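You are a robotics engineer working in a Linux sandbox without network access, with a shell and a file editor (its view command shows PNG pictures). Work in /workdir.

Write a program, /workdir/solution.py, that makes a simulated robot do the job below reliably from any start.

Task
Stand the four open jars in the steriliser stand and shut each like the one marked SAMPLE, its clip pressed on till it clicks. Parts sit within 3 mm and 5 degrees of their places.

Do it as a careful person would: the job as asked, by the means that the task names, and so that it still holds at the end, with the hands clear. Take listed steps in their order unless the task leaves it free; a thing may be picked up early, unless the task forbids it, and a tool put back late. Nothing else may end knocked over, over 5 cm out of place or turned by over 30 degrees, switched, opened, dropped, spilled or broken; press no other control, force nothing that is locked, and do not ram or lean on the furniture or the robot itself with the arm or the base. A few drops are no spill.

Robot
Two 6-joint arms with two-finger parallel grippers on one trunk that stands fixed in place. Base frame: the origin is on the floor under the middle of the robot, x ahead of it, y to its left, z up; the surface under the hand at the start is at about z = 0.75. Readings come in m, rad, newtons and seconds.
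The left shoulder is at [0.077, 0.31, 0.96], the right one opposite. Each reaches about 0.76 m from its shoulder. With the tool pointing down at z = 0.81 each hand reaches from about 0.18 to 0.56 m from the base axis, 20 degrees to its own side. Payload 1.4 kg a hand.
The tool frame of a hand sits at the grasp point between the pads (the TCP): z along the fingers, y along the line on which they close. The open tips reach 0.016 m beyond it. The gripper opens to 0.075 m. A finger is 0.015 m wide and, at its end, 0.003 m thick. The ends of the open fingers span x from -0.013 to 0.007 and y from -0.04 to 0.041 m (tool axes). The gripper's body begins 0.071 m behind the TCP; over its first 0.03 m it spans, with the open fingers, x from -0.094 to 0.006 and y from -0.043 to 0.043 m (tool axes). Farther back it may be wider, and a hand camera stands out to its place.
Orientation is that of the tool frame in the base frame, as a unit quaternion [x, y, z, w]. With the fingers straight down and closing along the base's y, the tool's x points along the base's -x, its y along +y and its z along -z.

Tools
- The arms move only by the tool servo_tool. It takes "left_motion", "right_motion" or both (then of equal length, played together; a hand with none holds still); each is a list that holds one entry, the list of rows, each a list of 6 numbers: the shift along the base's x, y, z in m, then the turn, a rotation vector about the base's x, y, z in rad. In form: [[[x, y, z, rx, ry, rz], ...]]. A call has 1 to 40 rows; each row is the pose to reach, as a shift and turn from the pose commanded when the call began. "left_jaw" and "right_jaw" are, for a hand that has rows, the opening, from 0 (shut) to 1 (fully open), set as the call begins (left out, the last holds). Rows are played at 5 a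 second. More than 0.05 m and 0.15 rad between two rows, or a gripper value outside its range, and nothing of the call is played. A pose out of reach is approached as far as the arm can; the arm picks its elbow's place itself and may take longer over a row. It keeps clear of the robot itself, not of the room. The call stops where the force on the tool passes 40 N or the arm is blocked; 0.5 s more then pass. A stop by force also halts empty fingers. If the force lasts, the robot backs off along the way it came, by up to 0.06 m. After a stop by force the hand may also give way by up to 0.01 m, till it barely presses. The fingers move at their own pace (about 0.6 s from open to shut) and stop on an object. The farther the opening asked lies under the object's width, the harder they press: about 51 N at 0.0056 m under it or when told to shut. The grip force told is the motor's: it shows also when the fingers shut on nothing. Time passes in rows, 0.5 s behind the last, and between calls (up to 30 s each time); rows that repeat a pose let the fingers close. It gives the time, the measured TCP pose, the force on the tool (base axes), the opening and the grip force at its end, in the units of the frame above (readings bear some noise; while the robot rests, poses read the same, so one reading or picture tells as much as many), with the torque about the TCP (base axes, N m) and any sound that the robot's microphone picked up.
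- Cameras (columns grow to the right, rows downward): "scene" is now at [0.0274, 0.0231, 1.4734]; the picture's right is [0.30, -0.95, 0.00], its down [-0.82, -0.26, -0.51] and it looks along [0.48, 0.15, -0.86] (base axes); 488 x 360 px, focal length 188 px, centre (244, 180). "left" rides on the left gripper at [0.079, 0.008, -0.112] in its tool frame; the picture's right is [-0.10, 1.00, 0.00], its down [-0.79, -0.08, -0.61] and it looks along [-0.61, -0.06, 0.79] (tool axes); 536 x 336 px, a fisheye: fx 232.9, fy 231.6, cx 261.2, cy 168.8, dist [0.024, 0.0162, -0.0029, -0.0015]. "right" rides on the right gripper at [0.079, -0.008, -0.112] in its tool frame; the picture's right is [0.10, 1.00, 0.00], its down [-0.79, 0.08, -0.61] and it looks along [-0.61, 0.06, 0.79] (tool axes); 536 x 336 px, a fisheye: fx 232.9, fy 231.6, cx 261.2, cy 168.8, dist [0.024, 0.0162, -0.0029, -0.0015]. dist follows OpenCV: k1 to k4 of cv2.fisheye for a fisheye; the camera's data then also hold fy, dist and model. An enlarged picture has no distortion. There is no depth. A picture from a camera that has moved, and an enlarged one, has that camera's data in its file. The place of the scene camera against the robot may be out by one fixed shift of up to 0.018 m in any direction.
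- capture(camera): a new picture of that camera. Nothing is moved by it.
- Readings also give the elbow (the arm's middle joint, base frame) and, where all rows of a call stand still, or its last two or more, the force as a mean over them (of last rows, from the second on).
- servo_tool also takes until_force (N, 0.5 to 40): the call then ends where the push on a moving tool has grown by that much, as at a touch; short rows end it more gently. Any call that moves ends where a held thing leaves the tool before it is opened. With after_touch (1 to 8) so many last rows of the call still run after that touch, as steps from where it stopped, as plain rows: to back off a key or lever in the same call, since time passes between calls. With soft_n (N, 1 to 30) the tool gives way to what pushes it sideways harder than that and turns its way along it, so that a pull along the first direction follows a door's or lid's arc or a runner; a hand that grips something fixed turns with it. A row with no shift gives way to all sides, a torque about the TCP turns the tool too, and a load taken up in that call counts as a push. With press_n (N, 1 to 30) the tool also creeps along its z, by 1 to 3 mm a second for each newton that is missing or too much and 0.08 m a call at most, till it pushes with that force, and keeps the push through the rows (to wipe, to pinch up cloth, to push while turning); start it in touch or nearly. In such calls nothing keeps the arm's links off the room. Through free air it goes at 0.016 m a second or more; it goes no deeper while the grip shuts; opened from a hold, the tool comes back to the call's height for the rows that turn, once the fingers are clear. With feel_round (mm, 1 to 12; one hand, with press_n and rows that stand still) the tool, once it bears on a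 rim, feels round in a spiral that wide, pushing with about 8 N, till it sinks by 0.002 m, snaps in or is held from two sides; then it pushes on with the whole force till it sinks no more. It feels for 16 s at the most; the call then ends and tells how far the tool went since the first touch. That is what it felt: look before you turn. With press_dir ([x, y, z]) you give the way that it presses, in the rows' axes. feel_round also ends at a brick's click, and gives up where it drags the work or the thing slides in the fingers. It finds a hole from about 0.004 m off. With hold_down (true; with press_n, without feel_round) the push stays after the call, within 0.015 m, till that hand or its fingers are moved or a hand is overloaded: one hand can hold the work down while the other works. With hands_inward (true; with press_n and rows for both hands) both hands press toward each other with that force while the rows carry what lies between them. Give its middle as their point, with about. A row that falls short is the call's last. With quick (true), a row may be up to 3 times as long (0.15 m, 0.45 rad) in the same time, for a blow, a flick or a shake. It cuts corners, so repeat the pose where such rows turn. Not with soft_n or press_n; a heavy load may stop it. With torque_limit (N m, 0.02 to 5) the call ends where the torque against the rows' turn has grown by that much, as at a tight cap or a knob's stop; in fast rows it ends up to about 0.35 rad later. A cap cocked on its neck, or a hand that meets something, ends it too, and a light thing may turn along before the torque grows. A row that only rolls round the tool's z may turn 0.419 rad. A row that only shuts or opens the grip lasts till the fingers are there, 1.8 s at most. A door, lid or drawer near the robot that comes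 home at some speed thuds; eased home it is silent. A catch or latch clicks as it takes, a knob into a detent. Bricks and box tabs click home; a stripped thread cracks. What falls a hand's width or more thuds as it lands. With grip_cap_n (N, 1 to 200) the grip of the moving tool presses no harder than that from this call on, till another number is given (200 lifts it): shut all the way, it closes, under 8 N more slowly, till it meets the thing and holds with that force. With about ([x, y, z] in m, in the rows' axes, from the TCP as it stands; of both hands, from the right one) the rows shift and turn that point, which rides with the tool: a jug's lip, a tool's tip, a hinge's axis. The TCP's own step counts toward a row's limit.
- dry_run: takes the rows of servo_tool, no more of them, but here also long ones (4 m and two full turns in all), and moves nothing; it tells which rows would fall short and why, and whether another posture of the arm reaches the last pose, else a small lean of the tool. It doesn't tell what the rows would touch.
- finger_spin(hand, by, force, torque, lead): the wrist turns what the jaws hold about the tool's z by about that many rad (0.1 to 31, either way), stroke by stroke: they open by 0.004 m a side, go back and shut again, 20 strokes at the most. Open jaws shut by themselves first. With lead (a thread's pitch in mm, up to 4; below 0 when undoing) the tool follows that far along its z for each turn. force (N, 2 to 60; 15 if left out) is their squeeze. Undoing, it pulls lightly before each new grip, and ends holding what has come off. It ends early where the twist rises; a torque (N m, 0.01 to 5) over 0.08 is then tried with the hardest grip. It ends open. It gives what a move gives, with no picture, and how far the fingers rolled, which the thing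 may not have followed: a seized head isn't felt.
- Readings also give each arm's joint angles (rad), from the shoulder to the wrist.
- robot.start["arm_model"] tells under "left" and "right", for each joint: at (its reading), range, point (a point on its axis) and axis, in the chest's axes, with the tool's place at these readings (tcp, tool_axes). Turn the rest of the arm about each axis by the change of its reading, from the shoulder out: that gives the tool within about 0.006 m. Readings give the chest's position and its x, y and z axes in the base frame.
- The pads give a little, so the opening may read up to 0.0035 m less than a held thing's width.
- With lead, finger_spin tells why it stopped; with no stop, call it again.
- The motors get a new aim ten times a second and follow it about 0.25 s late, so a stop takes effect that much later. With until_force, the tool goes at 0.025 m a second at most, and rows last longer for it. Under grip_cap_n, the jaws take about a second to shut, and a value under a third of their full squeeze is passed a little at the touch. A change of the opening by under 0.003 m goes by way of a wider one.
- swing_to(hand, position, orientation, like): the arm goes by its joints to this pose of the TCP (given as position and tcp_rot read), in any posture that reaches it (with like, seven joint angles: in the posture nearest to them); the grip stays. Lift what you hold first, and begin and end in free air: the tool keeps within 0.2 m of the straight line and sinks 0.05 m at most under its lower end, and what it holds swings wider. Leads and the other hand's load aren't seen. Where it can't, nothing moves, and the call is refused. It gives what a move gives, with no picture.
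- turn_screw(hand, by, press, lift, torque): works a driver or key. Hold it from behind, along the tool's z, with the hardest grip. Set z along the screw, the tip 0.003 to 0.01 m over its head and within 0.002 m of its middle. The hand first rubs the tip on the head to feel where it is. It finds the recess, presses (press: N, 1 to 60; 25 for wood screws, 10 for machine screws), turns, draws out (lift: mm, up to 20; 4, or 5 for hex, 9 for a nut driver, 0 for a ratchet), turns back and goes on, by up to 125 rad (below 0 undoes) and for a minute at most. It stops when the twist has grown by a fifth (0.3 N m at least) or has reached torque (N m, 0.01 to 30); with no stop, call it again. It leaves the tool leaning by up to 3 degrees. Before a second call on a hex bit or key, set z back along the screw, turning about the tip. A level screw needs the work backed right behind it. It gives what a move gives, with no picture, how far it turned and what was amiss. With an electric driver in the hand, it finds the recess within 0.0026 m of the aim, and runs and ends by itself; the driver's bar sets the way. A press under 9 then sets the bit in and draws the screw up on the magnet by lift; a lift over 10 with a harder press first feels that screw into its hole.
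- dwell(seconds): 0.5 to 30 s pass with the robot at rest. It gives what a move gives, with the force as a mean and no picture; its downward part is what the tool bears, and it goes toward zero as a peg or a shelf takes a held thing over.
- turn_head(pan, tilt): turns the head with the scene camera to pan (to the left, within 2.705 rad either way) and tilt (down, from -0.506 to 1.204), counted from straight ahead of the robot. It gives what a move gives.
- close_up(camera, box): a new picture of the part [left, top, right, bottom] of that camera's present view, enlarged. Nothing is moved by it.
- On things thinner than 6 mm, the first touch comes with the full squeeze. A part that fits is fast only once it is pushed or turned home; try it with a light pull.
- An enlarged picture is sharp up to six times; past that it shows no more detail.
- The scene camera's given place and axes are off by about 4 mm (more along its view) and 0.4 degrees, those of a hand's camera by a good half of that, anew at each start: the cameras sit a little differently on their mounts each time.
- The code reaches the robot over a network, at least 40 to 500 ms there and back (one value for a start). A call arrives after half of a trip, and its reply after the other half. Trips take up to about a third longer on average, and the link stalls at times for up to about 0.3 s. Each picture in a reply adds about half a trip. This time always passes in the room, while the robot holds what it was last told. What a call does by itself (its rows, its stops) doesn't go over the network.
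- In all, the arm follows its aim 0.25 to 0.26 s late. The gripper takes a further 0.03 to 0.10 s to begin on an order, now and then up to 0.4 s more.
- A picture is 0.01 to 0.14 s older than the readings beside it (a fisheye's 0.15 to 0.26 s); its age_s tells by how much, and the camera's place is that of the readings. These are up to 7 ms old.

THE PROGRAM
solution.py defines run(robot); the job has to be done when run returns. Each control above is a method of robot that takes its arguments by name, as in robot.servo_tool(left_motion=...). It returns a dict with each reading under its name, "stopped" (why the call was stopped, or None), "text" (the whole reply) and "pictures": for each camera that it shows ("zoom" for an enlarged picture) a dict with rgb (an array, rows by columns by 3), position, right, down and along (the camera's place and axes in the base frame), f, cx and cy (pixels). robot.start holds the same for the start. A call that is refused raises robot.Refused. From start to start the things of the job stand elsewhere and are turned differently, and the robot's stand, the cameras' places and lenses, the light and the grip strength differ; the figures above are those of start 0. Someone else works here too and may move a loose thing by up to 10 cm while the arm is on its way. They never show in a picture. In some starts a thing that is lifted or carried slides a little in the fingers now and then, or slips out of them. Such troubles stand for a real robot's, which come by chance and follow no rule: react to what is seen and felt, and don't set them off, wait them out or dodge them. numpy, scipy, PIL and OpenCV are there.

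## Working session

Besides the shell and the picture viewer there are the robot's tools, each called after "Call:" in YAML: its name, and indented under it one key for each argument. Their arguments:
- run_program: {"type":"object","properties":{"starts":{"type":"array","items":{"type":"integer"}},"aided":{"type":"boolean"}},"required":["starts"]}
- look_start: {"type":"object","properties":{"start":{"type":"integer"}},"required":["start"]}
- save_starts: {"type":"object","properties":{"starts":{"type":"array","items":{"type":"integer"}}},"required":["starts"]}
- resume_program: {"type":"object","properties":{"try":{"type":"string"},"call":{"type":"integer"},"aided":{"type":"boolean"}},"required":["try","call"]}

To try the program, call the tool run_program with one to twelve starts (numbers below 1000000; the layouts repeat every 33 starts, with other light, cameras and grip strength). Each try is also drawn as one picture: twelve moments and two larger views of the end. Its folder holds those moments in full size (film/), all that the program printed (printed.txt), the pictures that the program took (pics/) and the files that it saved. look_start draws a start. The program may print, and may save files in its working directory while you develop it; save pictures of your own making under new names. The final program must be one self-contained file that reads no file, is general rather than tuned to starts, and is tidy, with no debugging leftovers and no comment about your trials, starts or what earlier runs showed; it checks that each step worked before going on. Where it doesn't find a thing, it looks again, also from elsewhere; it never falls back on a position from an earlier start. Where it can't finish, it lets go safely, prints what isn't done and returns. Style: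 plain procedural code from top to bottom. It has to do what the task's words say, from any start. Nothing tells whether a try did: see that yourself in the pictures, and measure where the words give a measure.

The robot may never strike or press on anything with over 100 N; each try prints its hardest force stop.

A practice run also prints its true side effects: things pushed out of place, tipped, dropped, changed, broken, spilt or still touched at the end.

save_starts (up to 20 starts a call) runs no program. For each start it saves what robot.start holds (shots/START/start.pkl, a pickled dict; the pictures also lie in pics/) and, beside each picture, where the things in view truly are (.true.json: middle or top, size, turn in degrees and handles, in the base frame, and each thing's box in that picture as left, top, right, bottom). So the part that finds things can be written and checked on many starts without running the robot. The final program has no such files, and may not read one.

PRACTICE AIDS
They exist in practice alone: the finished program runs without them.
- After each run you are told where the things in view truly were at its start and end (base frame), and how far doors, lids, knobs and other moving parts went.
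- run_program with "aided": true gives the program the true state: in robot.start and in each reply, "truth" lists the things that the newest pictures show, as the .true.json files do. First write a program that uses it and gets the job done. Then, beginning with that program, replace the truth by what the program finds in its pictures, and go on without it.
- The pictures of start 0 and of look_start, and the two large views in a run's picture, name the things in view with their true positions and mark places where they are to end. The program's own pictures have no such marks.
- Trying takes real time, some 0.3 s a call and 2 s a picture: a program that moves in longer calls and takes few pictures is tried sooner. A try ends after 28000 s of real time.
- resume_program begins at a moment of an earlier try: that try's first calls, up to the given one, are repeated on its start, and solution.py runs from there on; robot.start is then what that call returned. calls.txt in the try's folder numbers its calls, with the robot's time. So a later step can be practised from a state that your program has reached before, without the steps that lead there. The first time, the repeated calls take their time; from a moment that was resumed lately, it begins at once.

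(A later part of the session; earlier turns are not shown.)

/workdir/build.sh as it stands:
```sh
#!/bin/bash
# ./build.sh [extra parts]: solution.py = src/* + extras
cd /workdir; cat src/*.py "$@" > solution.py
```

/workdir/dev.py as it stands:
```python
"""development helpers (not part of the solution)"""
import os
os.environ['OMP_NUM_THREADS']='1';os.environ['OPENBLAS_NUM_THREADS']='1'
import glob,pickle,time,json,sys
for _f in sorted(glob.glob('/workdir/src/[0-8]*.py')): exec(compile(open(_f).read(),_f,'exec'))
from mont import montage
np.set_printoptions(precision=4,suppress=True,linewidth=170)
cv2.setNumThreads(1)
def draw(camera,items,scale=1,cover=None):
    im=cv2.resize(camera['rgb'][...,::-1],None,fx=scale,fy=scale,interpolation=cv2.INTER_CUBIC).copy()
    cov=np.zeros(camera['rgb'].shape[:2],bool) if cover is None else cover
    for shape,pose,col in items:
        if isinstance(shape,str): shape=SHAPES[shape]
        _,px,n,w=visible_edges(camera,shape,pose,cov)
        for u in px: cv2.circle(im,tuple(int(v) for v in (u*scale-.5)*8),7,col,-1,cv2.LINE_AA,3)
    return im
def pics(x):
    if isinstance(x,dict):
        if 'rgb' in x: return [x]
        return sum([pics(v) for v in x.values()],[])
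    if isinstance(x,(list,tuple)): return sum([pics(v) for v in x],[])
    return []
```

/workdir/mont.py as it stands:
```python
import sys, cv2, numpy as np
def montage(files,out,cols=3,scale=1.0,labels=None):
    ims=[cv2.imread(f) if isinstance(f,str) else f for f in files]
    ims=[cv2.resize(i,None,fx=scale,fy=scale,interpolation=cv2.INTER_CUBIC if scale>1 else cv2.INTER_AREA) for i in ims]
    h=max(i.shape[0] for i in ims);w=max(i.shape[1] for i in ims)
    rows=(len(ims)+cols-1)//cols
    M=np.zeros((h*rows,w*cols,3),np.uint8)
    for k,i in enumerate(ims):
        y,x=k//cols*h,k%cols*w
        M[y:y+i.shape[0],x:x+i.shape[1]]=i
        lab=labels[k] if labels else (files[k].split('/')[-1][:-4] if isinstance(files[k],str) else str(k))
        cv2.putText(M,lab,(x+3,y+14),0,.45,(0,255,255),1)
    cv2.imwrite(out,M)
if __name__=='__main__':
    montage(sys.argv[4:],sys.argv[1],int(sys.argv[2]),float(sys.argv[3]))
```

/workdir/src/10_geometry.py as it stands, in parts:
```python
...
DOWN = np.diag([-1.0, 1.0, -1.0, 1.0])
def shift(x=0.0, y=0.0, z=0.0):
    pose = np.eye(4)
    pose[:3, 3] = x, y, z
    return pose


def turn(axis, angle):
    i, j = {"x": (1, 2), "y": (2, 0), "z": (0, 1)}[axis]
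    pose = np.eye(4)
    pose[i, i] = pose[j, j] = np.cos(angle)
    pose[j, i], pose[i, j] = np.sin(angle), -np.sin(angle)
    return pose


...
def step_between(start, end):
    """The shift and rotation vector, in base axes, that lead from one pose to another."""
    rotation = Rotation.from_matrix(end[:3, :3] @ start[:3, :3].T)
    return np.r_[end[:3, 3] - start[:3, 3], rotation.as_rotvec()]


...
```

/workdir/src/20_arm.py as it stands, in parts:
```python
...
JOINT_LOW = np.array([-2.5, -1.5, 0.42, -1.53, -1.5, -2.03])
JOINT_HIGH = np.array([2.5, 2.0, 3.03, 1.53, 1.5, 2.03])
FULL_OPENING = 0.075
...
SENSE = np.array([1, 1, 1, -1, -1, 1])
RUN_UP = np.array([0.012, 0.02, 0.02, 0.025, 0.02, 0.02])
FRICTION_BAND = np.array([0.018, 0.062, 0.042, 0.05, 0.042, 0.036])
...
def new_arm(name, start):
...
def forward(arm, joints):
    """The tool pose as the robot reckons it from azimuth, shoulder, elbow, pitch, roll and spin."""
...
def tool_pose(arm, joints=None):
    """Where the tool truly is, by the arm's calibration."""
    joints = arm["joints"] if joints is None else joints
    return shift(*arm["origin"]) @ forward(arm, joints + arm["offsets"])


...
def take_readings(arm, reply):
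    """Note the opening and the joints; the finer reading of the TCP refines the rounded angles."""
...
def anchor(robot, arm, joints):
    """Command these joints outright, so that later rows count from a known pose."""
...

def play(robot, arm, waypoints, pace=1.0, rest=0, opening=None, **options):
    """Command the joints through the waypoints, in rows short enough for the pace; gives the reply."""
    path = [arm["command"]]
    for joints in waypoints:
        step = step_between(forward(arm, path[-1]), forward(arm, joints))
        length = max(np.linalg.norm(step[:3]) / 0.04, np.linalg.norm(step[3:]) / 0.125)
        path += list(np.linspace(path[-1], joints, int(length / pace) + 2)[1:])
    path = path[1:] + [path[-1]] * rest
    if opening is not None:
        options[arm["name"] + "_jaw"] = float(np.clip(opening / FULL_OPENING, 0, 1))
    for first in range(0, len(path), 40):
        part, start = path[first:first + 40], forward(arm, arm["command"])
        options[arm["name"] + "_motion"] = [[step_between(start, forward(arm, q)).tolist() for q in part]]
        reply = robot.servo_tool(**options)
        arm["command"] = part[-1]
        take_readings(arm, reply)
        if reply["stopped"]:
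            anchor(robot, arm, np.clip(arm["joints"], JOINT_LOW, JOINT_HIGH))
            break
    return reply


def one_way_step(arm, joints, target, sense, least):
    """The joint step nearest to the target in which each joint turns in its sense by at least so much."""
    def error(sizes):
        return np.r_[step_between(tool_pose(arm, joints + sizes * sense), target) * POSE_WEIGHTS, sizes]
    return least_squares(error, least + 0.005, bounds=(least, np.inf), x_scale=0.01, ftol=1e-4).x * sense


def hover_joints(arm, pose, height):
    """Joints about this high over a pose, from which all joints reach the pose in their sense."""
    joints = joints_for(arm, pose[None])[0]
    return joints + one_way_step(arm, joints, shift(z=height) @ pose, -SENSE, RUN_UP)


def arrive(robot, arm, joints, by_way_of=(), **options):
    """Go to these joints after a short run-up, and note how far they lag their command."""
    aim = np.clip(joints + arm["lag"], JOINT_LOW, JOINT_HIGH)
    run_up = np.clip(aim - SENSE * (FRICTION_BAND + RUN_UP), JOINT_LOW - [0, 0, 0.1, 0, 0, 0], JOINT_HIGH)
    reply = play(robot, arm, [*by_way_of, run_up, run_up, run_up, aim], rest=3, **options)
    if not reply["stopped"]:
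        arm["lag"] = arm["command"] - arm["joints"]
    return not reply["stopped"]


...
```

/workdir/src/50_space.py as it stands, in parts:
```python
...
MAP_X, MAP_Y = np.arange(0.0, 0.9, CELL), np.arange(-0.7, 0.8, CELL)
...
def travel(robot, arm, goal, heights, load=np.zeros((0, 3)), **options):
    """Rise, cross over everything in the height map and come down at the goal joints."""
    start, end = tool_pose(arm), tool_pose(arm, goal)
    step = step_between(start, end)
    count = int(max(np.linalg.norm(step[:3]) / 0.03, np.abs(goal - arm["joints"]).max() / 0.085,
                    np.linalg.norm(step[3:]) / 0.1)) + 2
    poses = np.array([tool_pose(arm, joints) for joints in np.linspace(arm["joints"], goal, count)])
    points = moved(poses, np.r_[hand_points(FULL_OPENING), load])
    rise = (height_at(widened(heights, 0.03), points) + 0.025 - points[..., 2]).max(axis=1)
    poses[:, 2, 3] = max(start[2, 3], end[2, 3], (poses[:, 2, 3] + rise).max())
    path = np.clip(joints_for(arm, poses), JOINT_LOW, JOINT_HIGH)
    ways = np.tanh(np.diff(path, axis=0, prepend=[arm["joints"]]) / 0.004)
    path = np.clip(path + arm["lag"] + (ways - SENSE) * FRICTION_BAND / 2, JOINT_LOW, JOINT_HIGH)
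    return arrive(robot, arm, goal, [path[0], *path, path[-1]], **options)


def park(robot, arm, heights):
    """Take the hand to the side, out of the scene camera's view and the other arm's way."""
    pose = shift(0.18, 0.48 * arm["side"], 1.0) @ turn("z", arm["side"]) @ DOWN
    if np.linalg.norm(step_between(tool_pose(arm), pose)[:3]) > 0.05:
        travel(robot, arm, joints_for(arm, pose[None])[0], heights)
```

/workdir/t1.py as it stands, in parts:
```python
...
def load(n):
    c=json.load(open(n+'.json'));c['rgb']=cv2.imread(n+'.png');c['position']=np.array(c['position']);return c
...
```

Call:
run_program:
  starts: [0,2,4,6,8,10,13,16,19,22,23,29]
  aided: true

```text
start 0: the program ran to its end; ended at 195 s after 69 calls; force stops 0; side effects: none; picture: runs/012_start0/film.png
truly, at the start (base frame, m): steriliser stand middle [0.46, 0.16, 0.783], turned -90.0 degrees; ratatouille jar middle [0.28, 0.33, 0.799], turned 123.0 degrees; orange rubber ring middle [0.329, 0.525, 0.777], turned 90.0 degrees; glass jar lid middle [0.633, -0.086, 0.757], turned 78.0 degrees; ratatouille jar middle [0.37, 0.43, 0.799], turned -25.0 degrees; orange rubber ring middle [0.403, 0.525, 0.777], turned 105.0 degrees; glass jar lid middle [0.388, -0.21, 0.769], turned -55.0 degrees; ratatouille jar middle [0.635, 0.275, 0.787], turned 169.0 degrees; orange rubber ring middle [0.477, 0.525, 0.777], turned 120.0 degrees; glass jar lid middle [0.329, -0.105, 0.769], turned 2.0 degrees; ratatouille jar middle [0.49, 0.43, 0.799], turned 105.0 degrees; orange rubber ring middle [0.551, 0.525, 0.777], turned 135.0 degrees; glass jar lid middle [0.527, -0.125, 0.769], turned 60.0 degrees; steel spring clip middle [0.279, 0.129, 0.783], turned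 -55.0 degrees; steel spring clip middle [0.614, 0.074, 0.763], turned -95.0 degrees; steel spring clip middle [0.6, -0.006, 0.777], turned 41.0 degrees
truly, at the end (base frame, m): steriliser stand middle [0.46, 0.16, 0.783], turned -90.0 degrees; ratatouille jar middle [0.28, 0.33, 0.799], turned 123.0 degrees; orange rubber ring middle [0.329, 0.525, 0.777], turned 90.0 degrees; glass jar lid middle [0.633, -0.086, 0.757], turned 78.0 degrees; ratatouille jar middle [0.37, 0.43, 0.799], turned -25.0 degrees; orange rubber ring middle [0.403, 0.525, 0.777], turned 105.0 degrees; glass jar lid middle [0.388, -0.21, 0.769], turned -55.0 degrees; ratatouille jar middle [0.635, 0.275, 0.787], turned 169.0 degrees; orange rubber ring middle [0.477, 0.525, 0.777], turned 120.0 degrees; glass jar lid middle [0.329, -0.105, 0.769], turned 2.0 degrees; ratatouille jar middle [0.49, 0.43, 0.799], turned 105.0 degrees; orange rubber ring middle [0.551, 0.525, 0.777], turned 135.0 degrees; glass jar lid middle [0.527, -0.125, 0.769], turned 60.0 degrees; steel spring clip middle [0.279, 0.129, 0.783], turned -55.0 degrees; steel spring clip middle [0.614, 0.074, 0.763], turned -95.0 degrees; steel spring clip middle [0.6, -0.006, 0.777], turned 41.0 degrees
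left True 6 [3.4 0.6 3.3]
right True 6 [3.3 0.3 0.6]

start 2: the program ran to its end; ended at 164 s after 63 calls; force stops 0; side effects: none; picture: runs/012_start2/film.png
truly, at the start (base frame, m): steriliser stand middle [0.46, 0.16, 0.783], turned -90.0 degrees; ratatouille jar middle [0.677, 0.34, 0.778], turned 90.0 degrees; orange rubber ring middle [0.329, 0.525, 0.777], turned 90.0 degrees; glass jar lid middle [0.3, -0.196, 0.769], turned 122.0 degrees; ratatouille jar middle [0.519, 0.35, 0.799], turned -67.0 degrees; orange rubber ring middle [0.403, 0.525, 0.777], turned 105.0 degrees; glass jar lid middle [0.32, -0.105, 0.769], turned -90.0 degrees; ratatouille jar middle [0.631, 0.244, 0.787], turned -44.0 degrees; orange rubber ring middle [0.477, 0.525, 0.777], turned 120.0 degrees; glass jar lid middle [0.267, 0.015, 0.769], turned -50.0 degrees; ratatouille jar middle [0.279, 0.24, 0.799], turned -71.0 degrees; orange rubber ring middle [0.551, 0.525, 0.777], turned 135.0 degrees; glass jar lid middle [0.53, -0.104, 0.769], turned -90.0 degrees; steel spring clip middle [0.628, -0.006, 0.771], turned -41.0 degrees; steel spring clip middle [0.411, -0.207, 0.783], turned -176.0 degrees; steel spring clip middle [0.298, 0.153, 0.783], turned 7.0 degrees
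truly, at the end (base frame, m): steriliser stand middle [0.46, 0.16, 0.783], turned -90.0 degrees; ratatouille jar middle [0.677, 0.34, 0.778], turned 90.0 degrees; orange rubber ring middle [0.329, 0.525, 0.777], turned 90.0 degrees; glass jar lid middle [0.3, -0.196, 0.769], turned 122.0 degrees; ratatouille jar middle [0.519, 0.35, 0.799], turned -67.0 degrees; orange rubber ring middle [0.403, 0.525, 0.777], turned 105.0 degrees; glass jar lid middle [0.32, -0.105, 0.769], turned -90.0 degrees; ratatouille jar middle [0.631, 0.244, 0.787], turned -44.0 degrees; orange rubber ring middle [0.477, 0.525, 0.777], turned 120.0 degrees; glass jar lid middle [0.267, 0.015, 0.769], turned -50.0 degrees; ratatouille jar middle [0.279, 0.24, 0.799], turned -71.0 degrees; orange rubber ring middle [0.551, 0.525, 0.777], turned 135.0 degrees; glass jar lid middle [0.53, -0.104, 0.769], turned -90.0 degrees; steel spring clip middle [0.628, -0.006, 0.771], turned -41.0 degrees; steel spring clip middle [0.411, -0.207, 0.783], turned -176.0 degrees; steel spring clip middle [0.298, 0.153, 0.783], turned 7.0 degrees
left True 6 [0.4 1.3 2. ]
right True 6 [0.7 1.  2.9]

start 4: the program ran to its end; ended at 181 s after 68 calls; force stops 0; side effects: none; picture: runs/012_start4/film.png
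truly, at the start (base frame, m): steriliser stand middle [0.457, 0.059, 0.783], turned -90.0 degrees; ratatouille jar middle [0.351, 0.227, 0.799], turned -57.0 degrees; orange rubber ring middle [0.328, 0.425, 0.777], turned 90.0 degrees; glass jar lid middle [0.259, -0.021, 0.769], turned -158.0 degrees; ratatouille jar middle [0.282, 0.107, 0.799], turned 61.0 degrees; orange rubber ring middle [0.402, 0.425, 0.777], turned 105.0 degrees; glass jar lid middle [0.351, -0.212, 0.769], turned -63.0 degrees; ratatouille jar middle [0.635, 0.139, 0.787], turned 179.0 degrees; orange rubber ring middle [0.476, 0.424, 0.777], turned 120.0 degrees; glass jar lid middle [0.372, -0.306, 0.769], turned 50.0 degrees; ratatouille jar middle [0.455, 0.211, 0.799], turned -95.0 degrees; orange rubber ring middle [0.55, 0.424, 0.777], turned 135.0 degrees; glass jar lid middle [0.641, -0.071, 0.757], turned 47.0 degrees; steel spring clip middle [0.398, -0.105, 0.783], turned -10.0 degrees; steel spring clip middle [0.518, -0.203, 0.783], turned 27.0 degrees; steel spring clip middle [0.644, -0.18, 0.771], turned -94.0 degrees
truly, at the end (base frame, m): steriliser stand middle [0.457, 0.059, 0.783], turned -90.0 degrees; ratatouille jar middle [0.351, 0.227, 0.799], turned -57.0 degrees; orange rubber ring middle [0.328, 0.425, 0.777], turned 90.0 degrees; glass jar lid middle [0.259, -0.021, 0.769], turned -158.0 degrees; ratatouille jar middle [0.282, 0.107, 0.799], turned 61.0 degrees; orange rubber ring middle [0.402, 0.425, 0.777], turned 105.0 degrees; glass jar lid middle [0.351, -0.212, 0.769], turned -63.0 degrees; ratatouille jar middle [0.635, 0.139, 0.787], turned 179.0 degrees; orange rubber ring middle [0.476, 0.424, 0.777], turned 120.0 degrees; glass jar lid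 middle [0.372, -0.306, 0.769], turned 50.0 degrees; ratatouille jar middle [0.455, 0.211, 0.799], turned -95.0 degrees; orange rubber ring middle [0.55, 0.424, 0.777], turned 135.0 degrees; glass jar lid middle [0.641, -0.071, 0.757], turned 47.0 degrees; steel spring clip middle [0.398, -0.105, 0.783], turned -10.0 degrees; steel spring clip middle [0.518, -0.203, 0.783], turned 27.0 degrees; steel spring clip middle [0.644, -0.18, 0.771], turned -94.0 degrees
left True 6 [0.4 1.8 0.4]
right True 6 [0.9 1.1 4.7]

start 6: the program ran to its end; ended at 167 s after 69 calls; force stops 0; side effects: none; picture: runs/012_start6/film.png
truly, at the start (base frame, m): steriliser stand middle [0.41, 0.01, 0.783], turned -90.0 degrees; ratatouille jar middle [0.455, 0.187, 0.799], turned 1.0 degrees; orange rubber ring middle [0.279, 0.375, 0.777], turned 90.0 degrees; glass jar lid middle [0.227, 0.067, 0.769], turned -137.0 degrees; ratatouille jar middle [0.242, 0.159, 0.799], turned 80.0 degrees; orange rubber ring middle [0.353, 0.375, 0.777], turned 105.0 degrees; glass jar lid middle [0.25, -0.297, 0.769], turned 38.0 degrees; ratatouille jar middle [0.58, 0.04, 0.787], turned 28.0 degrees; orange rubber ring middle [0.427, 0.375, 0.777], turned 120.0 degrees; glass jar lid middle [0.283, -0.209, 0.769], turned -13.0 degrees; ratatouille jar middle [0.621, 0.203, 0.778], turned -102.0 degrees; orange rubber ring middle [0.501, 0.375, 0.777], turned 135.0 degrees; glass jar lid middle [0.25, -0.12, 0.769], turned -78.0 degrees; steel spring clip middle [0.55, -0.265, 0.777], turned 83.0 degrees; steel spring clip middle [0.569, -0.321, 0.777], turned -5.0 degrees; steel spring clip middle [0.466, -0.161, 0.783], turned -167.0 degrees
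truly, at the end (base frame, m): steriliser stand middle [0.41, 0.01, 0.783], turned -90.0 degrees; ratatouille jar middle [0.446, 0.282, 0.799], turned -3.0 degrees; orange rubber ring middle [0.279, 0.375, 0.777], turned 90.0 degrees; glass jar lid middle [0.227, 0.067, 0.769], turned -137.0 degrees; ratatouille jar middle [0.242, 0.159, 0.799], turned 80.0 degrees; orange rubber ring middle [0.353, 0.375, 0.777], turned 105.0 degrees; glass jar lid middle [0.25, -0.297, 0.769], turned 38.0 degrees; ratatouille jar middle [0.58, 0.04, 0.787], turned 28.0 degrees; orange rubber ring middle [0.427, 0.375, 0.777], turned 120.0 degrees; glass jar lid middle [0.283, -0.209, 0.769], turned -13.0 degrees; ratatouille jar middle [0.621, 0.203, 0.778], turned -102.0 degrees; orange rubber ring middle [0.501, 0.375, 0.777], turned 135.0 degrees; glass jar lid middle [0.25, -0.12, 0.769], turned -78.0 degrees; steel spring clip middle [0.55, -0.265, 0.777], turned 83.0 degrees; steel spring clip middle [0.569, -0.321, 0.777], turned -5.0 degrees; steel spring clip middle [0.466, -0.161, 0.783], turned -167.0 degrees
left True 6 [0.7 0.7 5.4]
right True 6 [0.4 1.  6.6]

start 8: the program ran to its end; ended at 177 s after 69 calls; force stops 0; side effects: none; picture: runs/012_start8/film.png
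truly, at the start (base frame, m): steriliser stand middle [0.46, 0.16, 0.783], turned -90.0 degrees; ratatouille jar middle [0.317, 0.322, 0.799], turned -122.0 degrees; orange rubber ring middle [0.329, 0.525, 0.777], turned 90.0 degrees; glass jar lid middle [0.283, 0.048, 0.769], turned 144.0 degrees; ratatouille jar middle [0.37, 0.43, 0.799], turned -25.0 degrees; orange rubber ring middle [0.403, 0.525, 0.777], turned 105.0 degrees; glass jar lid middle [0.311, -0.071, 0.769], turned 37.0 degrees; ratatouille jar middle [0.624, 0.325, 0.787], turned 72.0 degrees; orange rubber ring middle [0.477, 0.525, 0.777], turned 120.0 degrees; glass jar lid middle [0.485, -0.015, 0.769], turned -153.0 degrees; ratatouille jar middle [0.491, 0.328, 0.799], turned 24.0 degrees; orange rubber ring middle [0.551, 0.525, 0.777], turned 135.0 degrees; glass jar lid middle [0.61, -0.076, 0.765], turned 98.0 degrees; steel spring clip middle [0.278, 0.187, 0.777], turned 154.0 degrees; steel spring clip middle [0.642, 0.039, 0.771], turned -10.0 degrees; steel spring clip middle [0.497, -0.119, 0.783], turned -140.0 degrees
truly, at the end (base frame, m): steriliser stand middle [0.46, 0.16, 0.783], turned -90.0 degrees; ratatouille jar middle [0.317, 0.322, 0.799], turned -122.0 degrees; orange rubber ring middle [0.329, 0.525, 0.777], turned 90.0 degrees; glass jar lid middle [0.283, 0.048, 0.769], turned 144.0 degrees; ratatouille jar middle [0.37, 0.43, 0.799], turned -25.0 degrees; orange rubber ring middle [0.403, 0.525, 0.777], turned 105.0 degrees; glass jar lid middle [0.311, -0.071, 0.769], turned 37.0 degrees; ratatouille jar middle [0.624, 0.325, 0.787], turned 72.0 degrees; orange rubber ring middle [0.477, 0.525, 0.777], turned 120.0 degrees; glass jar lid middle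 [0.485, -0.015, 0.769], turned -153.0 degrees; ratatouille jar middle [0.491, 0.328, 0.799], turned 24.0 degrees; orange rubber ring middle [0.551, 0.525, 0.777], turned 135.0 degrees; glass jar lid middle [0.61, -0.076, 0.765], turned 98.0 degrees; steel spring clip middle [0.278, 0.187, 0.777], turned 154.0 degrees; steel spring clip middle [0.642, 0.039, 0.771], turned -10.0 degrees; steel spring clip middle [0.497, -0.119, 0.783], turned -140.0 degrees
left True 6 [0.6 0.6 8.4]
right True 6 [0.8 5.3 9.9]

start 10: the program ran to its end; ended at 174 s after 73 calls; force stops 0; side effects: none; picture: runs/012_start10/film.png
truly, at the start (base frame, m): steriliser stand middle [0.457, 0.05, 0.783], turned -6.0 degrees; ratatouille jar middle [0.317, 0.234, 0.799], turned -9.0 degrees; orange rubber ring middle [0.379, 0.425, 0.777], turned 90.0 degrees; glass jar lid middle [0.537, -0.224, 0.769], turned -91.0 degrees; ratatouille jar middle [0.542, 0.234, 0.799], turned 10.0 degrees; orange rubber ring middle [0.453, 0.425, 0.777], turned 105.0 degrees; glass jar lid middle [0.334, -0.197, 0.769], turned -157.0 degrees; ratatouille jar middle [0.717, 0.254, 0.778], turned 98.0 degrees; orange rubber ring middle [0.527, 0.425, 0.777], turned 120.0 degrees; glass jar lid middle [0.677, -0.221, 0.757], turned 134.0 degrees; ratatouille jar middle [0.683, 0.16, 0.787], turned -139.0 degrees; orange rubber ring middle [0.601, 0.425, 0.777], turned 135.0 degrees; glass jar lid middle [0.375, -0.293, 0.769], turned 59.0 degrees; steel spring clip middle [0.68, -0.126, 0.771], turned -132.0 degrees; steel spring clip middle [0.572, -0.122, 0.783], turned -114.0 degrees; steel spring clip middle [0.628, -0.011, 0.777], turned -34.0 degrees
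truly, at the end (base frame, m): steriliser stand middle [0.457, 0.05, 0.783], turned -6.0 degrees; ratatouille jar middle [0.317, 0.234, 0.799], turned -9.0 degrees; orange rubber ring middle [0.379, 0.425, 0.777], turned 90.0 degrees; glass jar lid middle [0.537, -0.224, 0.769], turned -91.0 degrees; ratatouille jar middle [0.542, 0.234, 0.799], turned 10.0 degrees; orange rubber ring middle [0.453, 0.425, 0.777], turned 105.0 degrees; glass jar lid middle [0.334, -0.197, 0.769], turned -157.0 degrees; ratatouille jar middle [0.717, 0.254, 0.778], turned 98.0 degrees; orange rubber ring middle [0.527, 0.425, 0.777], turned 120.0 degrees; glass jar lid middle [0.677, -0.221, 0.757], turned 134.0 degrees; ratatouille jar middle [0.683, 0.16, 0.787], turned -139.0 degrees; orange rubber ring middle [0.601, 0.425, 0.777], turned 135.0 degrees; glass jar lid middle [0.375, -0.293, 0.769], turned 59.0 degrees; steel spring clip middle [0.68, -0.126, 0.771], turned -132.0 degrees; steel spring clip middle [0.572, -0.122, 0.783], turned -114.0 degrees; steel spring clip middle [0.628, -0.011, 0.777], turned -34.0 degrees
left True 6 [1.  3.7 8.3]
right True 6 [2.6 1.3 7.7]

start 13: the program ran to its end; ended at 169 s after 72 calls; force stops 0; side effects: none; picture: runs/012_start13/film.png
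truly, at the start (base frame, m): steriliser stand middle [0.57, 0.011, 0.783], turned -2.0 degrees; ratatouille jar middle [0.669, 0.193, 0.791], turned 63.0 degrees; orange rubber ring middle [0.372, 0.387, 0.777], turned 89.0 degrees; glass jar lid middle [0.316, -0.245, 0.769], turned -65.0 degrees; ratatouille jar middle [0.317, 0.217, 0.799], turned 16.0 degrees; orange rubber ring middle [0.446, 0.387, 0.777], turned 104.0 degrees; glass jar lid middle [0.332, -0.337, 0.769], turned 14.0 degrees; ratatouille jar middle [0.342, 0.072, 0.799], turned 88.0 degrees; orange rubber ring middle [0.52, 0.386, 0.777], turned 119.0 degrees; glass jar lid middle [0.397, -0.048, 0.769], turned -127.0 degrees; ratatouille jar middle [0.532, 0.291, 0.799], turned 104.0 degrees; orange rubber ring middle [0.594, 0.385, 0.777], turned 134.0 degrees; glass jar lid middle [0.442, -0.243, 0.769], turned -91.0 degrees; steel spring clip middle [0.428, -0.342, 0.783], turned 100.0 degrees; steel spring clip middle [0.319, -0.015, 0.783], turned -69.0 degrees; steel spring clip middle [0.545, -0.159, 0.783], turned 27.0 degrees
truly, at the end (base frame, m): steriliser stand middle [0.57, 0.011, 0.783], turned -2.0 degrees; ratatouille jar middle [0.669, 0.193, 0.791], turned 63.0 degrees; orange rubber ring middle [0.372, 0.387, 0.777], turned 89.0 degrees; glass jar lid middle [0.316, -0.245, 0.769], turned -65.0 degrees; ratatouille jar middle [0.317, 0.217, 0.799], turned 16.0 degrees; orange rubber ring middle [0.446, 0.387, 0.777], turned 104.0 degrees; glass jar lid middle [0.332, -0.337, 0.769], turned 14.0 degrees; ratatouille jar middle [0.342, 0.072, 0.799], turned 88.0 degrees; orange rubber ring middle [0.52, 0.386, 0.777], turned 119.0 degrees; glass jar lid middle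 [0.397, -0.048, 0.769], turned -127.0 degrees; ratatouille jar middle [0.532, 0.291, 0.799], turned 104.0 degrees; orange rubber ring middle [0.594, 0.385, 0.777], turned 134.0 degrees; glass jar lid middle [0.442, -0.243, 0.769], turned -91.0 degrees; steel spring clip middle [0.428, -0.342, 0.783], turned 100.0 degrees; steel spring clip middle [0.319, -0.015, 0.783], turned -69.0 degrees; steel spring clip middle [0.545, -0.159, 0.783], turned 27.0 degrees
left True 6 [0.6 5.6 4.9]
right True 6 [0.3 2.4 5.6]

start 16: the program ran to its end; ended at 173 s after 74 calls; force stops 0; side effects: none; picture: runs/012_start16/film.png
truly, at the start (base frame, m): steriliser stand middle [0.436, 0.003, 0.783], turned -91.0 degrees; ratatouille jar middle [0.357, 0.208, 0.799], turned -95.0 degrees; orange rubber ring middle [0.279, 0.375, 0.777], turned 90.0 degrees; glass jar lid middle [0.221, -0.119, 0.769], turned -137.0 degrees; ratatouille jar middle [0.229, 0.172, 0.799], turned 140.0 degrees; orange rubber ring middle [0.353, 0.375, 0.777], turned 105.0 degrees; glass jar lid middle [0.228, -0.324, 0.769], turned 126.0 degrees; ratatouille jar middle [0.275, 0.038, 0.799], turned -161.0 degrees; orange rubber ring middle [0.427, 0.375, 0.777], turned 120.0 degrees; glass jar lid middle [0.376, -0.158, 0.769], turned -161.0 degrees; ratatouille jar middle [0.54, 0.209, 0.799], turned 1.0 degrees; orange rubber ring middle [0.501, 0.375, 0.777], turned 135.0 degrees; glass jar lid middle [0.569, -0.169, 0.764], turned -15.0 degrees; steel spring clip middle [0.329, -0.33, 0.783], turned -23.0 degrees; steel spring clip middle [0.455, -0.153, 0.783], turned 128.0 degrees; steel spring clip middle [0.572, -0.291, 0.771], turned 115.0 degrees
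truly, at the end (base frame, m): steriliser stand middle [0.436, 0.003, 0.783], turned -91.0 degrees; ratatouille jar middle [0.357, 0.208, 0.799], turned -95.0 degrees; orange rubber ring middle [0.279, 0.375, 0.777], turned 90.0 degrees; glass jar lid middle [0.221, -0.119, 0.769], turned -137.0 degrees; ratatouille jar middle [0.229, 0.172, 0.799], turned 140.0 degrees; orange rubber ring middle [0.353, 0.375, 0.777], turned 105.0 degrees; glass jar lid middle [0.228, -0.324, 0.769], turned 126.0 degrees; ratatouille jar middle [0.275, 0.038, 0.799], turned -161.0 degrees; orange rubber ring middle [0.427, 0.375, 0.777], turned 120.0 degrees; glass jar lid middle [0.376, -0.158, 0.769], turned -161.0 degrees; ratatouille jar middle [0.54, 0.209, 0.799], turned 1.0 degrees; orange rubber ring middle [0.501, 0.375, 0.777], turned 135.0 degrees; glass jar lid middle [0.569, -0.169, 0.764], turned -15.0 degrees; steel spring clip middle [0.329, -0.33, 0.783], turned -23.0 degrees; steel spring clip middle [0.455, -0.153, 0.783], turned 128.0 degrees; steel spring clip middle [0.572, -0.291, 0.771], turned 115.0 degrees
left True 6 [1.1 5.7 2. ]
right True 6 [4.5 1.  7.2]

start 19: the program ran to its end; ended at 173 s after 69 calls; force stops 0; side effects: none; picture: runs/012_start19/film.png
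truly, at the start (base frame, m): steriliser stand middle [0.457, 0.126, 0.783], turned -90.0 degrees; ratatouille jar middle [0.383, 0.322, 0.799], turned 34.0 degrees; orange rubber ring middle [0.326, 0.491, 0.777], turned 90.0 degrees; glass jar lid middle [0.273, 0.039, 0.769], turned -60.0 degrees; ratatouille jar middle [0.269, 0.304, 0.799], turned -68.0 degrees; orange rubber ring middle [0.4, 0.491, 0.777], turned 105.0 degrees; glass jar lid middle [0.316, -0.198, 0.769], turned -73.0 degrees; ratatouille jar middle [0.487, 0.301, 0.799], turned 40.0 degrees; orange rubber ring middle [0.474, 0.491, 0.777], turned 120.0 degrees; glass jar lid middle [0.3, 0.16, 0.769], turned -13.0 degrees; ratatouille jar middle [0.487, 0.396, 0.799], turned 105.0 degrees; orange rubber ring middle [0.548, 0.491, 0.777], turned 135.0 degrees; glass jar lid middle [0.616, -0.131, 0.764], turned -168.0 degrees; steel spring clip middle [0.419, -0.242, 0.783], turned 52.0 degrees; steel spring clip middle [0.404, -0.132, 0.783], turned 53.0 degrees; steel spring clip middle [0.643, 0.25, 0.771], turned 73.0 degrees
truly, at the end (base frame, m): steriliser stand middle [0.457, 0.126, 0.783], turned -90.0 degrees; ratatouille jar middle [0.383, 0.322, 0.799], turned 34.0 degrees; orange rubber ring middle [0.326, 0.491, 0.777], turned 90.0 degrees; glass jar lid middle [0.273, 0.039, 0.769], turned -60.0 degrees; ratatouille jar middle [0.269, 0.304, 0.799], turned -68.0 degrees; orange rubber ring middle [0.4, 0.491, 0.777], turned 105.0 degrees; glass jar lid middle [0.316, -0.198, 0.769], turned -73.0 degrees; ratatouille jar middle [0.487, 0.301, 0.799], turned 40.0 degrees; orange rubber ring middle [0.474, 0.491, 0.777], turned 120.0 degrees; glass jar lid middle [0.3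, 0.16, 0.769], turned -13.0 degrees; ratatouille jar middle [0.487, 0.396, 0.799], turned 105.0 degrees; orange rubber ring middle [0.548, 0.491, 0.777], turned 135.0 degrees; glass jar lid middle [0.616, -0.131, 0.764], turned -168.0 degrees; steel spring clip middle [0.419, -0.242, 0.783], turned 52.0 degrees; steel spring clip middle [0.404, -0.132, 0.783], turned 53.0 degrees; steel spring clip middle [0.643, 0.25, 0.771], turned 73.0 degrees
left True 6 [2.1 0.7 3.3]
right True 6 [1.5 0.5 0.9]

start 22: the program ran to its end; ended at 185 s after 72 calls; force stops 0; side effects: none; picture: runs/012_start22/film.png
truly, at the start (base frame, m): steriliser stand middle [0.41, 0.06, 0.783], turned -90.0 degrees; ratatouille jar middle [0.243, 0.025, 0.799], turned 134.0 degrees; orange rubber ring middle [0.279, 0.425, 0.777], turned 90.0 degrees; glass jar lid middle [0.347, -0.102, 0.769], turned -54.0 degrees; ratatouille jar middle [0.32, 0.33, 0.799], turned -25.0 degrees; orange rubber ring middle [0.353, 0.425, 0.777], turned 105.0 degrees; glass jar lid middle [0.556, -0.196, 0.766], turned 0.0 degrees; ratatouille jar middle [0.321, 0.238, 0.799], turned -20.0 degrees; orange rubber ring middle [0.427, 0.425, 0.777], turned 120.0 degrees; glass jar lid middle [0.244, 0.148, 0.769], turned 53.0 degrees; ratatouille jar middle [0.531, 0.251, 0.799], turned 162.0 degrees; orange rubber ring middle [0.501, 0.425, 0.777], turned 135.0 degrees; glass jar lid middle [0.216, -0.129, 0.769], turned -100.0 degrees; steel spring clip middle [0.511, -0.107, 0.783], turned -66.0 degrees; steel spring clip middle [0.428, -0.157, 0.783], turned 70.0 degrees; steel spring clip middle [0.565, -0.027, 0.777], turned 9.0 degrees
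truly, at the end (base frame, m): steriliser stand middle [0.41, 0.06, 0.783], turned -90.0 degrees; ratatouille jar middle [0.243, 0.025, 0.799], turned 134.0 degrees; orange rubber ring middle [0.279, 0.425, 0.777], turned 90.0 degrees; glass jar lid middle [0.347, -0.102, 0.769], turned -54.0 degrees; ratatouille jar middle [0.32, 0.33, 0.799], turned -25.0 degrees; orange rubber ring middle [0.353, 0.425, 0.777], turned 105.0 degrees; glass jar lid middle [0.556, -0.196, 0.766], turned 0.0 degrees; ratatouille jar middle [0.321, 0.238, 0.799], turned -20.0 degrees; orange rubber ring middle [0.427, 0.425, 0.777], turned 120.0 degrees; glass jar lid middle [0.244, 0.148, 0.769], turned 53.0 degrees; ratatouille jar middle [0.531, 0.251, 0.799], turned 162.0 degrees; orange rubber ring middle [0.501, 0.425, 0.777], turned 135.0 degrees; glass jar lid middle [0.216, -0.129, 0.769], turned -100.0 degrees; steel spring clip middle [0.511, -0.107, 0.783], turned -66.0 degrees; steel spring clip middle [0.428, -0.157, 0.783], turned 70.0 degrees; steel spring clip middle [0.565, -0.027, 0.777], turned 9.0 degrees
left True 6 [0.2 4.4 5.7]
right True 6 [0.4 0.8 3.6]

start 23: the program ran to its end; ended at 164 s after 65 calls; force stops 0; side effects: none; picture: runs/012_start23/film.png
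truly, at the start (base frame, m): steriliser stand middle [0.409, 0.051, 0.783], turned -91.0 degrees; ratatouille jar middle [0.219, 0.176, 0.799], turned -176.0 degrees; orange rubber ring middle [0.284, 0.418, 0.777], turned 89.0 degrees; glass jar lid middle [0.247, -0.206, 0.769], turned 78.0 degrees; ratatouille jar middle [0.333, 0.222, 0.799], turned 76.0 degrees; orange rubber ring middle [0.358, 0.417, 0.777], turned 104.0 degrees; glass jar lid middle [0.434, -0.109, 0.769], turned 16.0 degrees; ratatouille jar middle [0.473, 0.254, 0.799], turned 89.0 degrees; orange rubber ring middle [0.432, 0.416, 0.777], turned 119.0 degrees; glass jar lid middle [0.282, -0.106, 0.769], turned 178.0 degrees; ratatouille jar middle [0.629, 0.229, 0.778], turned -86.0 degrees; orange rubber ring middle [0.506, 0.414, 0.777], turned 134.0 degrees; glass jar lid middle [0.405, -0.204, 0.769], turned -98.0 degrees; steel spring clip middle [0.566, -0.25, 0.763], turned 109.0 degrees; steel spring clip middle [0.526, -0.162, 0.777], turned 174.0 degrees; steel spring clip middle [0.305, -0.321, 0.783], turned 129.0 degrees
truly, at the end (base frame, m): steriliser stand middle [0.409, 0.051, 0.783], turned -91.0 degrees; ratatouille jar middle [0.219, 0.176, 0.799], turned -176.0 degrees; orange rubber ring middle [0.284, 0.418, 0.777], turned 89.0 degrees; glass jar lid middle [0.247, -0.206, 0.769], turned 78.0 degrees; ratatouille jar middle [0.333, 0.222, 0.799], turned 76.0 degrees; orange rubber ring middle [0.358, 0.417, 0.777], turned 104.0 degrees; glass jar lid middle [0.434, -0.109, 0.769], turned 16.0 degrees; ratatouille jar middle [0.473, 0.254, 0.799], turned 89.0 degrees; orange rubber ring middle [0.432, 0.416, 0.777], turned 119.0 degrees; glass jar lid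 middle [0.282, -0.106, 0.769], turned 178.0 degrees; ratatouille jar middle [0.629, 0.229, 0.778], turned -86.0 degrees; orange rubber ring middle [0.506, 0.414, 0.777], turned 134.0 degrees; glass jar lid middle [0.405, -0.204, 0.769], turned -98.0 degrees; steel spring clip middle [0.566, -0.25, 0.763], turned 109.0 degrees; steel spring clip middle [0.526, -0.162, 0.777], turned 174.0 degrees; steel spring clip middle [0.305, -0.321, 0.783], turned 129.0 degrees
left True 6 [1.8 0.7 2.9]
right True 6 [ 1.2  1.8 11.4]

start 29: the program ran to its end; ended at 170 s after 66 calls; force stops 0; side effects: none; picture: runs/012_start29/film.png
truly, at the start (base frame, m): steriliser stand middle [0.464, 0.068, 0.783], turned -91.0 degrees; ratatouille jar middle [0.492, 0.247, 0.799], turned -169.0 degrees; orange rubber ring middle [0.339, 0.435, 0.777], turned 89.0 degrees; glass jar lid middle [0.301, -0.179, 0.769], turned 118.0 degrees; ratatouille jar middle [0.367, 0.253, 0.799], turned 7.0 degrees; orange rubber ring middle [0.413, 0.434, 0.777], turned 104.0 degrees; glass jar lid middle [0.282, -0.274, 0.769], turned 93.0 degrees; ratatouille jar middle [0.601, 0.237, 0.799], turned -27.0 degrees; orange rubber ring middle [0.487, 0.433, 0.777], turned 119.0 degrees; glass jar lid middle [0.625, -0.051, 0.764], turned 158.0 degrees; ratatouille jar middle [0.28, 0.171, 0.799], turned -50.0 degrees; orange rubber ring middle [0.561, 0.432, 0.777], turned 134.0 degrees; glass jar lid middle [0.433, -0.104, 0.769], turned -115.0 degrees; steel spring clip middle [0.304, 0.037, 0.783], turned -170.0 degrees; steel spring clip middle [0.418, -0.203, 0.783], turned 71.0 degrees; steel spring clip middle [0.617, 0.124, 0.777], turned -127.0 degrees
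truly, at the end (base frame, m): steriliser stand middle [0.464, 0.068, 0.783], turned -91.0 degrees; ratatouille jar middle [0.492, 0.247, 0.799], turned -169.0 degrees; orange rubber ring middle [0.339, 0.435, 0.777], turned 89.0 degrees; glass jar lid middle [0.301, -0.179, 0.769], turned 118.0 degrees; ratatouille jar middle [0.367, 0.253, 0.799], turned 7.0 degrees; orange rubber ring middle [0.413, 0.434, 0.777], turned 104.0 degrees; glass jar lid middle [0.282, -0.274, 0.769], turned 93.0 degrees; ratatouille jar middle [0.601, 0.237, 0.799], turned -27.0 degrees; orange rubber ring middle [0.487, 0.433, 0.777], turned 119.0 degrees; glass jar lid middle [0.625, -0.051, 0.764], turned 158.0 degrees; ratatouille jar middle [0.28, 0.171, 0.799], turned -50.0 degrees; orange rubber ring middle [0.561, 0.432, 0.777], turned 134.0 degrees; glass jar lid middle [0.433, -0.104, 0.769], turned -115.0 degrees; steel spring clip middle [0.304, 0.037, 0.783], turned -170.0 degrees; steel spring clip middle [0.418, -0.203, 0.783], turned 71.0 degrees; steel spring clip middle [0.617, 0.124, 0.777], turned -127.0 degrees
left True 6 [0.5 0.1 4.4]
right True 6 [0.6 0.9 4.1]
```

```bash
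cd /workdir
cat > t12.py <<'E'
from dev import *
np.set_printoptions(precision=1,suppress=True,linewidth=170)
for s in (8,23):
    L=pickle.load(open(f'runs/012_start{s}/log.pkl','rb'));last=None
    for n,k,e,lag,hv in L['moves']:
        if k==0 or n=='left': continue
        if last!=(n,k): print(n,k,'hover',hv*1e3);last=(n,k)
        print('   ',e*1e3,lag*1e3)
    print(np.array([(c[3]-c[2])*1e3 for c in L['cal'] if c[0]=='right']).round())
E
python3 t12.py
```

```text
right 1 hover [ -0.4   1.9  40.7  44.3  10.6 -15.6]
    [ 1.6  2.  -3.5 -1.8 -0.5  7.3] [  7.1  30.8  -4.7 -12.  -17.6  16.3]
    [1.4 1.3 1.4 6.4 1.2 2.5] [  5.1  28.8  -5.1 -18.7 -11.9  18.6]
    [ 1.2  0.8  3.9  9.1  0.8 -1. ] [  4.3  23.   -4.6 -24.2 -11.9  16.8]
    [-0.5 -1.2  4.4  3.6  8.3 -5.1] [  3.6  20.6  -3.9 -21.7 -12.9  12.8]
    [-1.5 -2.   4.3 -0.  11.7 -4.6] [  4.1  20.3  -3.9 -16.5 -14.7  12.8]
    [-1.7 -2.2  4.5 -0.8 12.4 -4.6] [  4.1  20.   -4.3 -14.8 -15.2  12.8]
right 2 hover [ -1.6  -1.1  43.4  53.4  17.7 -11.5]
    [-0.7 -1.2 -7.3 -3.5  2.8 -2.5] [  4.7  32.4  14.5 -22.2 -18.   15.7]
    [ 0.4  1.1  7.3 11.9 -1.5 -3.3] [  3.9  31.5  -9.8  -4.1 -14.7  12.7]
    [-0.   0.7  9.9 13.8  0.2 -4.4] [  4.   26.5 -10.1 -17.2 -13.2  10.6]
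[[ 12.  28.   3. -14. -19.  11.]
 [  6.  19.  12. -20. -16.  12.]
 [  6.  24.  15. -23. -19.  16.]
 [  7.  19.  15. -30. -21.  11.]
 [ 12.  17.  30. -28. -18.  10.]
 [  7.  21.  18. -28. -14.  11.]]
right 1 hover [  0.1   0.3  42.8  43.5   2.1 -24.9]
    [-2.  -0.9 -4.8 -0.6 -3.9 -1.4] [  8.9  20.3  30.2 -31.8 -19.7  12.8]
    [ -0.5   0.4   1.6   7.7 -10.1  -6.6] [ 11.   17.3  29.3 -30.3 -23.2   7.8]
right 2 hover [ 4.  -0.8 38.1 33.7 24.4 -4.2]
    [  4.4   1.1  13.8  22.4 -19.2   0.5] [  7.6  -8.9  18.9 -22.2 -19.1  14.4]
    [-0.7 -1.7 14.7 16.9 14.8 12.4] [  6.2  -9.    4.6 -21.6 -17.   12.4]
    [ -4.3  -3.   10.4  66.1 118.7  64.2] [ 10.   -8.8   5.9 -24.9 -20.1  12.4]
    [ -3.9  -5.6   9.1  60.7 127.2  63.9] [  9.4  -8.3   5.7 -17.6 -17.7  12.5]
    [ -3.9  -5.8   9.   59.8 127.8  63.8] [  9.2  -8.1   5.2 -16.3 -17.7  12.4]
    [ -3.8  -5.8   9.1  60.3 128.   63.7] [  8.9  -8.2   5.1 -16.4 -17.9  12.3]
[[ 13.  14.  15. -21. -16.   7.]
 [  6.  21.   5. -13. -19.  11.]
 [ 18.  19.  21. -38. -31.   1.]
 [  8.  21.  15. -25. -16.  18.]
 [ 10.  23.   9. -24. -18.  10.]
 [  5.  11.  20. -22. -20.  15.]]
```

```bash
cd /workdir; python3 - <<'E'
s=open('src/20_arm.py').read()
a=s.index('def play(');b=s.index('def one_way_step')
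s=s[:a]+'''def eased(arm, waypoints, softness):
    """Rows of joints through the waypoints. Speed builds up and dies down over so many rows,
    because the soft joints overshoot a sudden stop."""
    waypoints = np.array(waypoints)
    poses = [forward(arm, joints) for joints in waypoints]
    steps = np.array([step_between(*pair) for pair in zip(poses, poses[1:])])
    lengths = np.maximum(np.linalg.norm(steps[:, :3], axis=1) / 0.04, np.linalg.norm(steps[:, 3:], axis=1) / 0.12)
    marks = np.r_[0, np.cumsum(lengths + 1e-6)]
    speeds = np.convolve(np.ones(int(marks[-1]) + 1), np.hanning(softness + 2)[1:-1])
    times = np.cumsum(speeds) / speeds.sum() * marks[-1]
    return list(np.array([np.interp(times, marks, column) for column in waypoints.T]).T)


def play(robot, arm, rows, opening=None, **options):
    """Command these rows of joints, and the opening if one is given; gives the reply."""
    if opening is not None:
        options[arm["name"] + "_jaw"] = float(np.clip(opening / FULL_OPENING, 0, 1))
    for part in np.array_split(np.array(rows), (len(rows) + 39) // 40):
        start = forward(arm, arm["command"])
        options[arm["name"] + "_motion"] = [[step_between(start, forward(arm, row)).tolist() for row in part]]
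        reply = robot.servo_tool(**options)
        arm["command"] = part[-1]
        take_readings(arm, reply)
        if reply["stopped"]:
            anchor(robot, arm, np.clip(arm["joints"], JOINT_LOW, JOINT_HIGH))
            break
    return reply


'''+s[b:]
a=s.index('def arrive(')
s=s[:a]+'''def arrive(robot, arm, joints, rows=(), **options):
    """Go, after the given rows, to these joints with a short run-up, and note how far they lag."""
    aim = joints + arm["lag"]
    behind, taut, aim = np.clip([aim - SENSE * (RUN_UP + FRICTION_BAND * share) for share in (1, 0.3)] + [aim],
                                JOINT_LOW - [0, 0, 0.1, 0, 0, 0], JOINT_HIGH)
    rows = [arm["command"], *rows]
    rows += eased(arm, [rows[-1], behind], 7) + eased(arm, [behind, taut], 2) + eased(arm, [taut, aim], 8)
    stopped = play(robot, arm, rows[1:], **options)["stopped"]
    if not stopped:
        arm["lag"] = (arm["lag"] + arm["command"] - arm["joints"]) / 2
    return not stopped


def creep(robot, arm, target, tolerance):
    """Come down on the target from a hover and nudge the tool till it is there; gives what is left."""
    for attempt in range(7):
        miss = step_between(tool_pose(arm), target)[:3]
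        if np.linalg.norm(miss[:2]) < tolerance and miss[2] > -tolerance:
            break
        far = miss[2] < -0.01
        step = one_way_step(arm, arm["joints"], shift(z=0.004 if far else 0) @ target, SENSE, np.zeros(6))
        if play(robot, arm, eased(arm, [arm["command"], arm["command"] + step], 12 if far else 7))["stopped"]:
            break
    return step_between(tool_pose(arm), target)[:3]


'''
open('src/20_arm.py','w').write(s)
s=open('src/50_space.py').read()
s=s.replace('''    return arrive(robot, arm, goal, [path[0], *path, path[-1]], **options)''','''    return arrive(robot, arm, goal, eased(arm, [arm["command"], path[0]], 5) + eased(arm, path, 5), **options)''')
open('src/50_space.py','w').write(s)
E
cat > exp/d2.py <<'E'
import pickle,time
def run(robot):
    global play
    log={'moves':[]}
    arms=[new_arm(n,robot.start) for n in ('left','right')]
    heights=np.full((len(MAP_X),len(MAP_Y)),.86,np.float32)
    park(robot,arms[0],heights);a=arms[1];e=[]
    for k in range(9):
            az=.5+(k%2)*.3;r=(.35,.5,.6)[k%3]
            T=shift(*a['base'][:2],.89)@turn('z',az)@shift(r)@turn('y',-(0,.35,.65)[k%3])@DOWN
            h=hover_joints(a,T,.04);travel(robot,a,h,heights);hv=step_between(T,tool_pose(a))
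            log['moves'].append((k,hv,a['command']-a['joints']))
            T=shift(*np.random.normal(0,.0015,3))@T
            oldplay=play
            def spyplay(*x,**y):
                r=oldplay(*x,**y);log['moves'].append((k,step_between(tool_pose(a),T),a['command']-a['joints']));return r
            play=spyplay;m=creep(robot,a,T,.0007);play=oldplay;e.append(np.linalg.norm(m)*1e3)
    print(np.round(e,1))
    pickle.dump(log,open('log.pkl','wb'))
E
./build.sh exp/d2.py
```

```text
(no output)
```

Call:
run_program:
  starts: [23]

```text
start 23: the program ran to its end; ended at 149 s after 43 calls; force stops 0; side effects: none; picture: runs/013_start23/film.png
truly, at the start (base frame, m): steriliser stand middle [0.409, 0.051, 0.783], turned -91.0 degrees; ratatouille jar middle [0.219, 0.176, 0.799], turned -176.0 degrees; orange rubber ring middle [0.284, 0.418, 0.777], turned 89.0 degrees; glass jar lid middle [0.247, -0.206, 0.769], turned 78.0 degrees; ratatouille jar middle [0.333, 0.222, 0.799], turned 76.0 degrees; orange rubber ring middle [0.358, 0.417, 0.777], turned 104.0 degrees; glass jar lid middle [0.434, -0.109, 0.769], turned 16.0 degrees; ratatouille jar middle [0.473, 0.254, 0.799], turned 89.0 degrees; orange rubber ring middle [0.432, 0.416, 0.777], turned 119.0 degrees; glass jar lid middle [0.282, -0.106, 0.769], turned 178.0 degrees; ratatouille jar middle [0.629, 0.229, 0.778], turned -86.0 degrees; orange rubber ring middle [0.506, 0.414, 0.777], turned 134.0 degrees; glass jar lid middle [0.405, -0.204, 0.769], turned -98.0 degrees; steel spring clip middle [0.566, -0.25, 0.763], turned 109.0 degrees; steel spring clip middle [0.526, -0.162, 0.777], turned 174.0 degrees; steel spring clip middle [0.305, -0.321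, 0.783], turned 129.0 degrees
truly, at the end (base frame, m): steriliser stand middle [0.409, 0.051, 0.783], turned -91.0 degrees; ratatouille jar middle [0.219, 0.176, 0.799], turned -176.0 degrees; orange rubber ring middle [0.284, 0.418, 0.777], turned 89.0 degrees; glass jar lid middle [0.247, -0.206, 0.769], turned 78.0 degrees; ratatouille jar middle [0.333, 0.222, 0.799], turned 76.0 degrees; orange rubber ring middle [0.358, 0.417, 0.777], turned 104.0 degrees; glass jar lid middle [0.434, -0.109, 0.769], turned 16.0 degrees; ratatouille jar middle [0.473, 0.254, 0.799], turned 89.0 degrees; orange rubber ring middle [0.432, 0.416, 0.777], turned 119.0 degrees; glass jar lid middle [0.282, -0.106, 0.769], turned 178.0 degrees; ratatouille jar middle [0.629, 0.229, 0.778], turned -86.0 degrees; orange rubber ring middle [0.506, 0.414, 0.777], turned 134.0 degrees; glass jar lid middle [0.405, -0.204, 0.769], turned -98.0 degrees; steel spring clip middle [0.566, -0.25, 0.763], turned 109.0 degrees; steel spring clip middle [0.526, -0.162, 0.777], turned 174.0 degrees; steel spring clip middle [0.305, -0.321, 0.783], turned 129.0 degrees
[3.8 1.8 8.5 0.5 8.1 1.2 0.5 1.5 1.3]
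```

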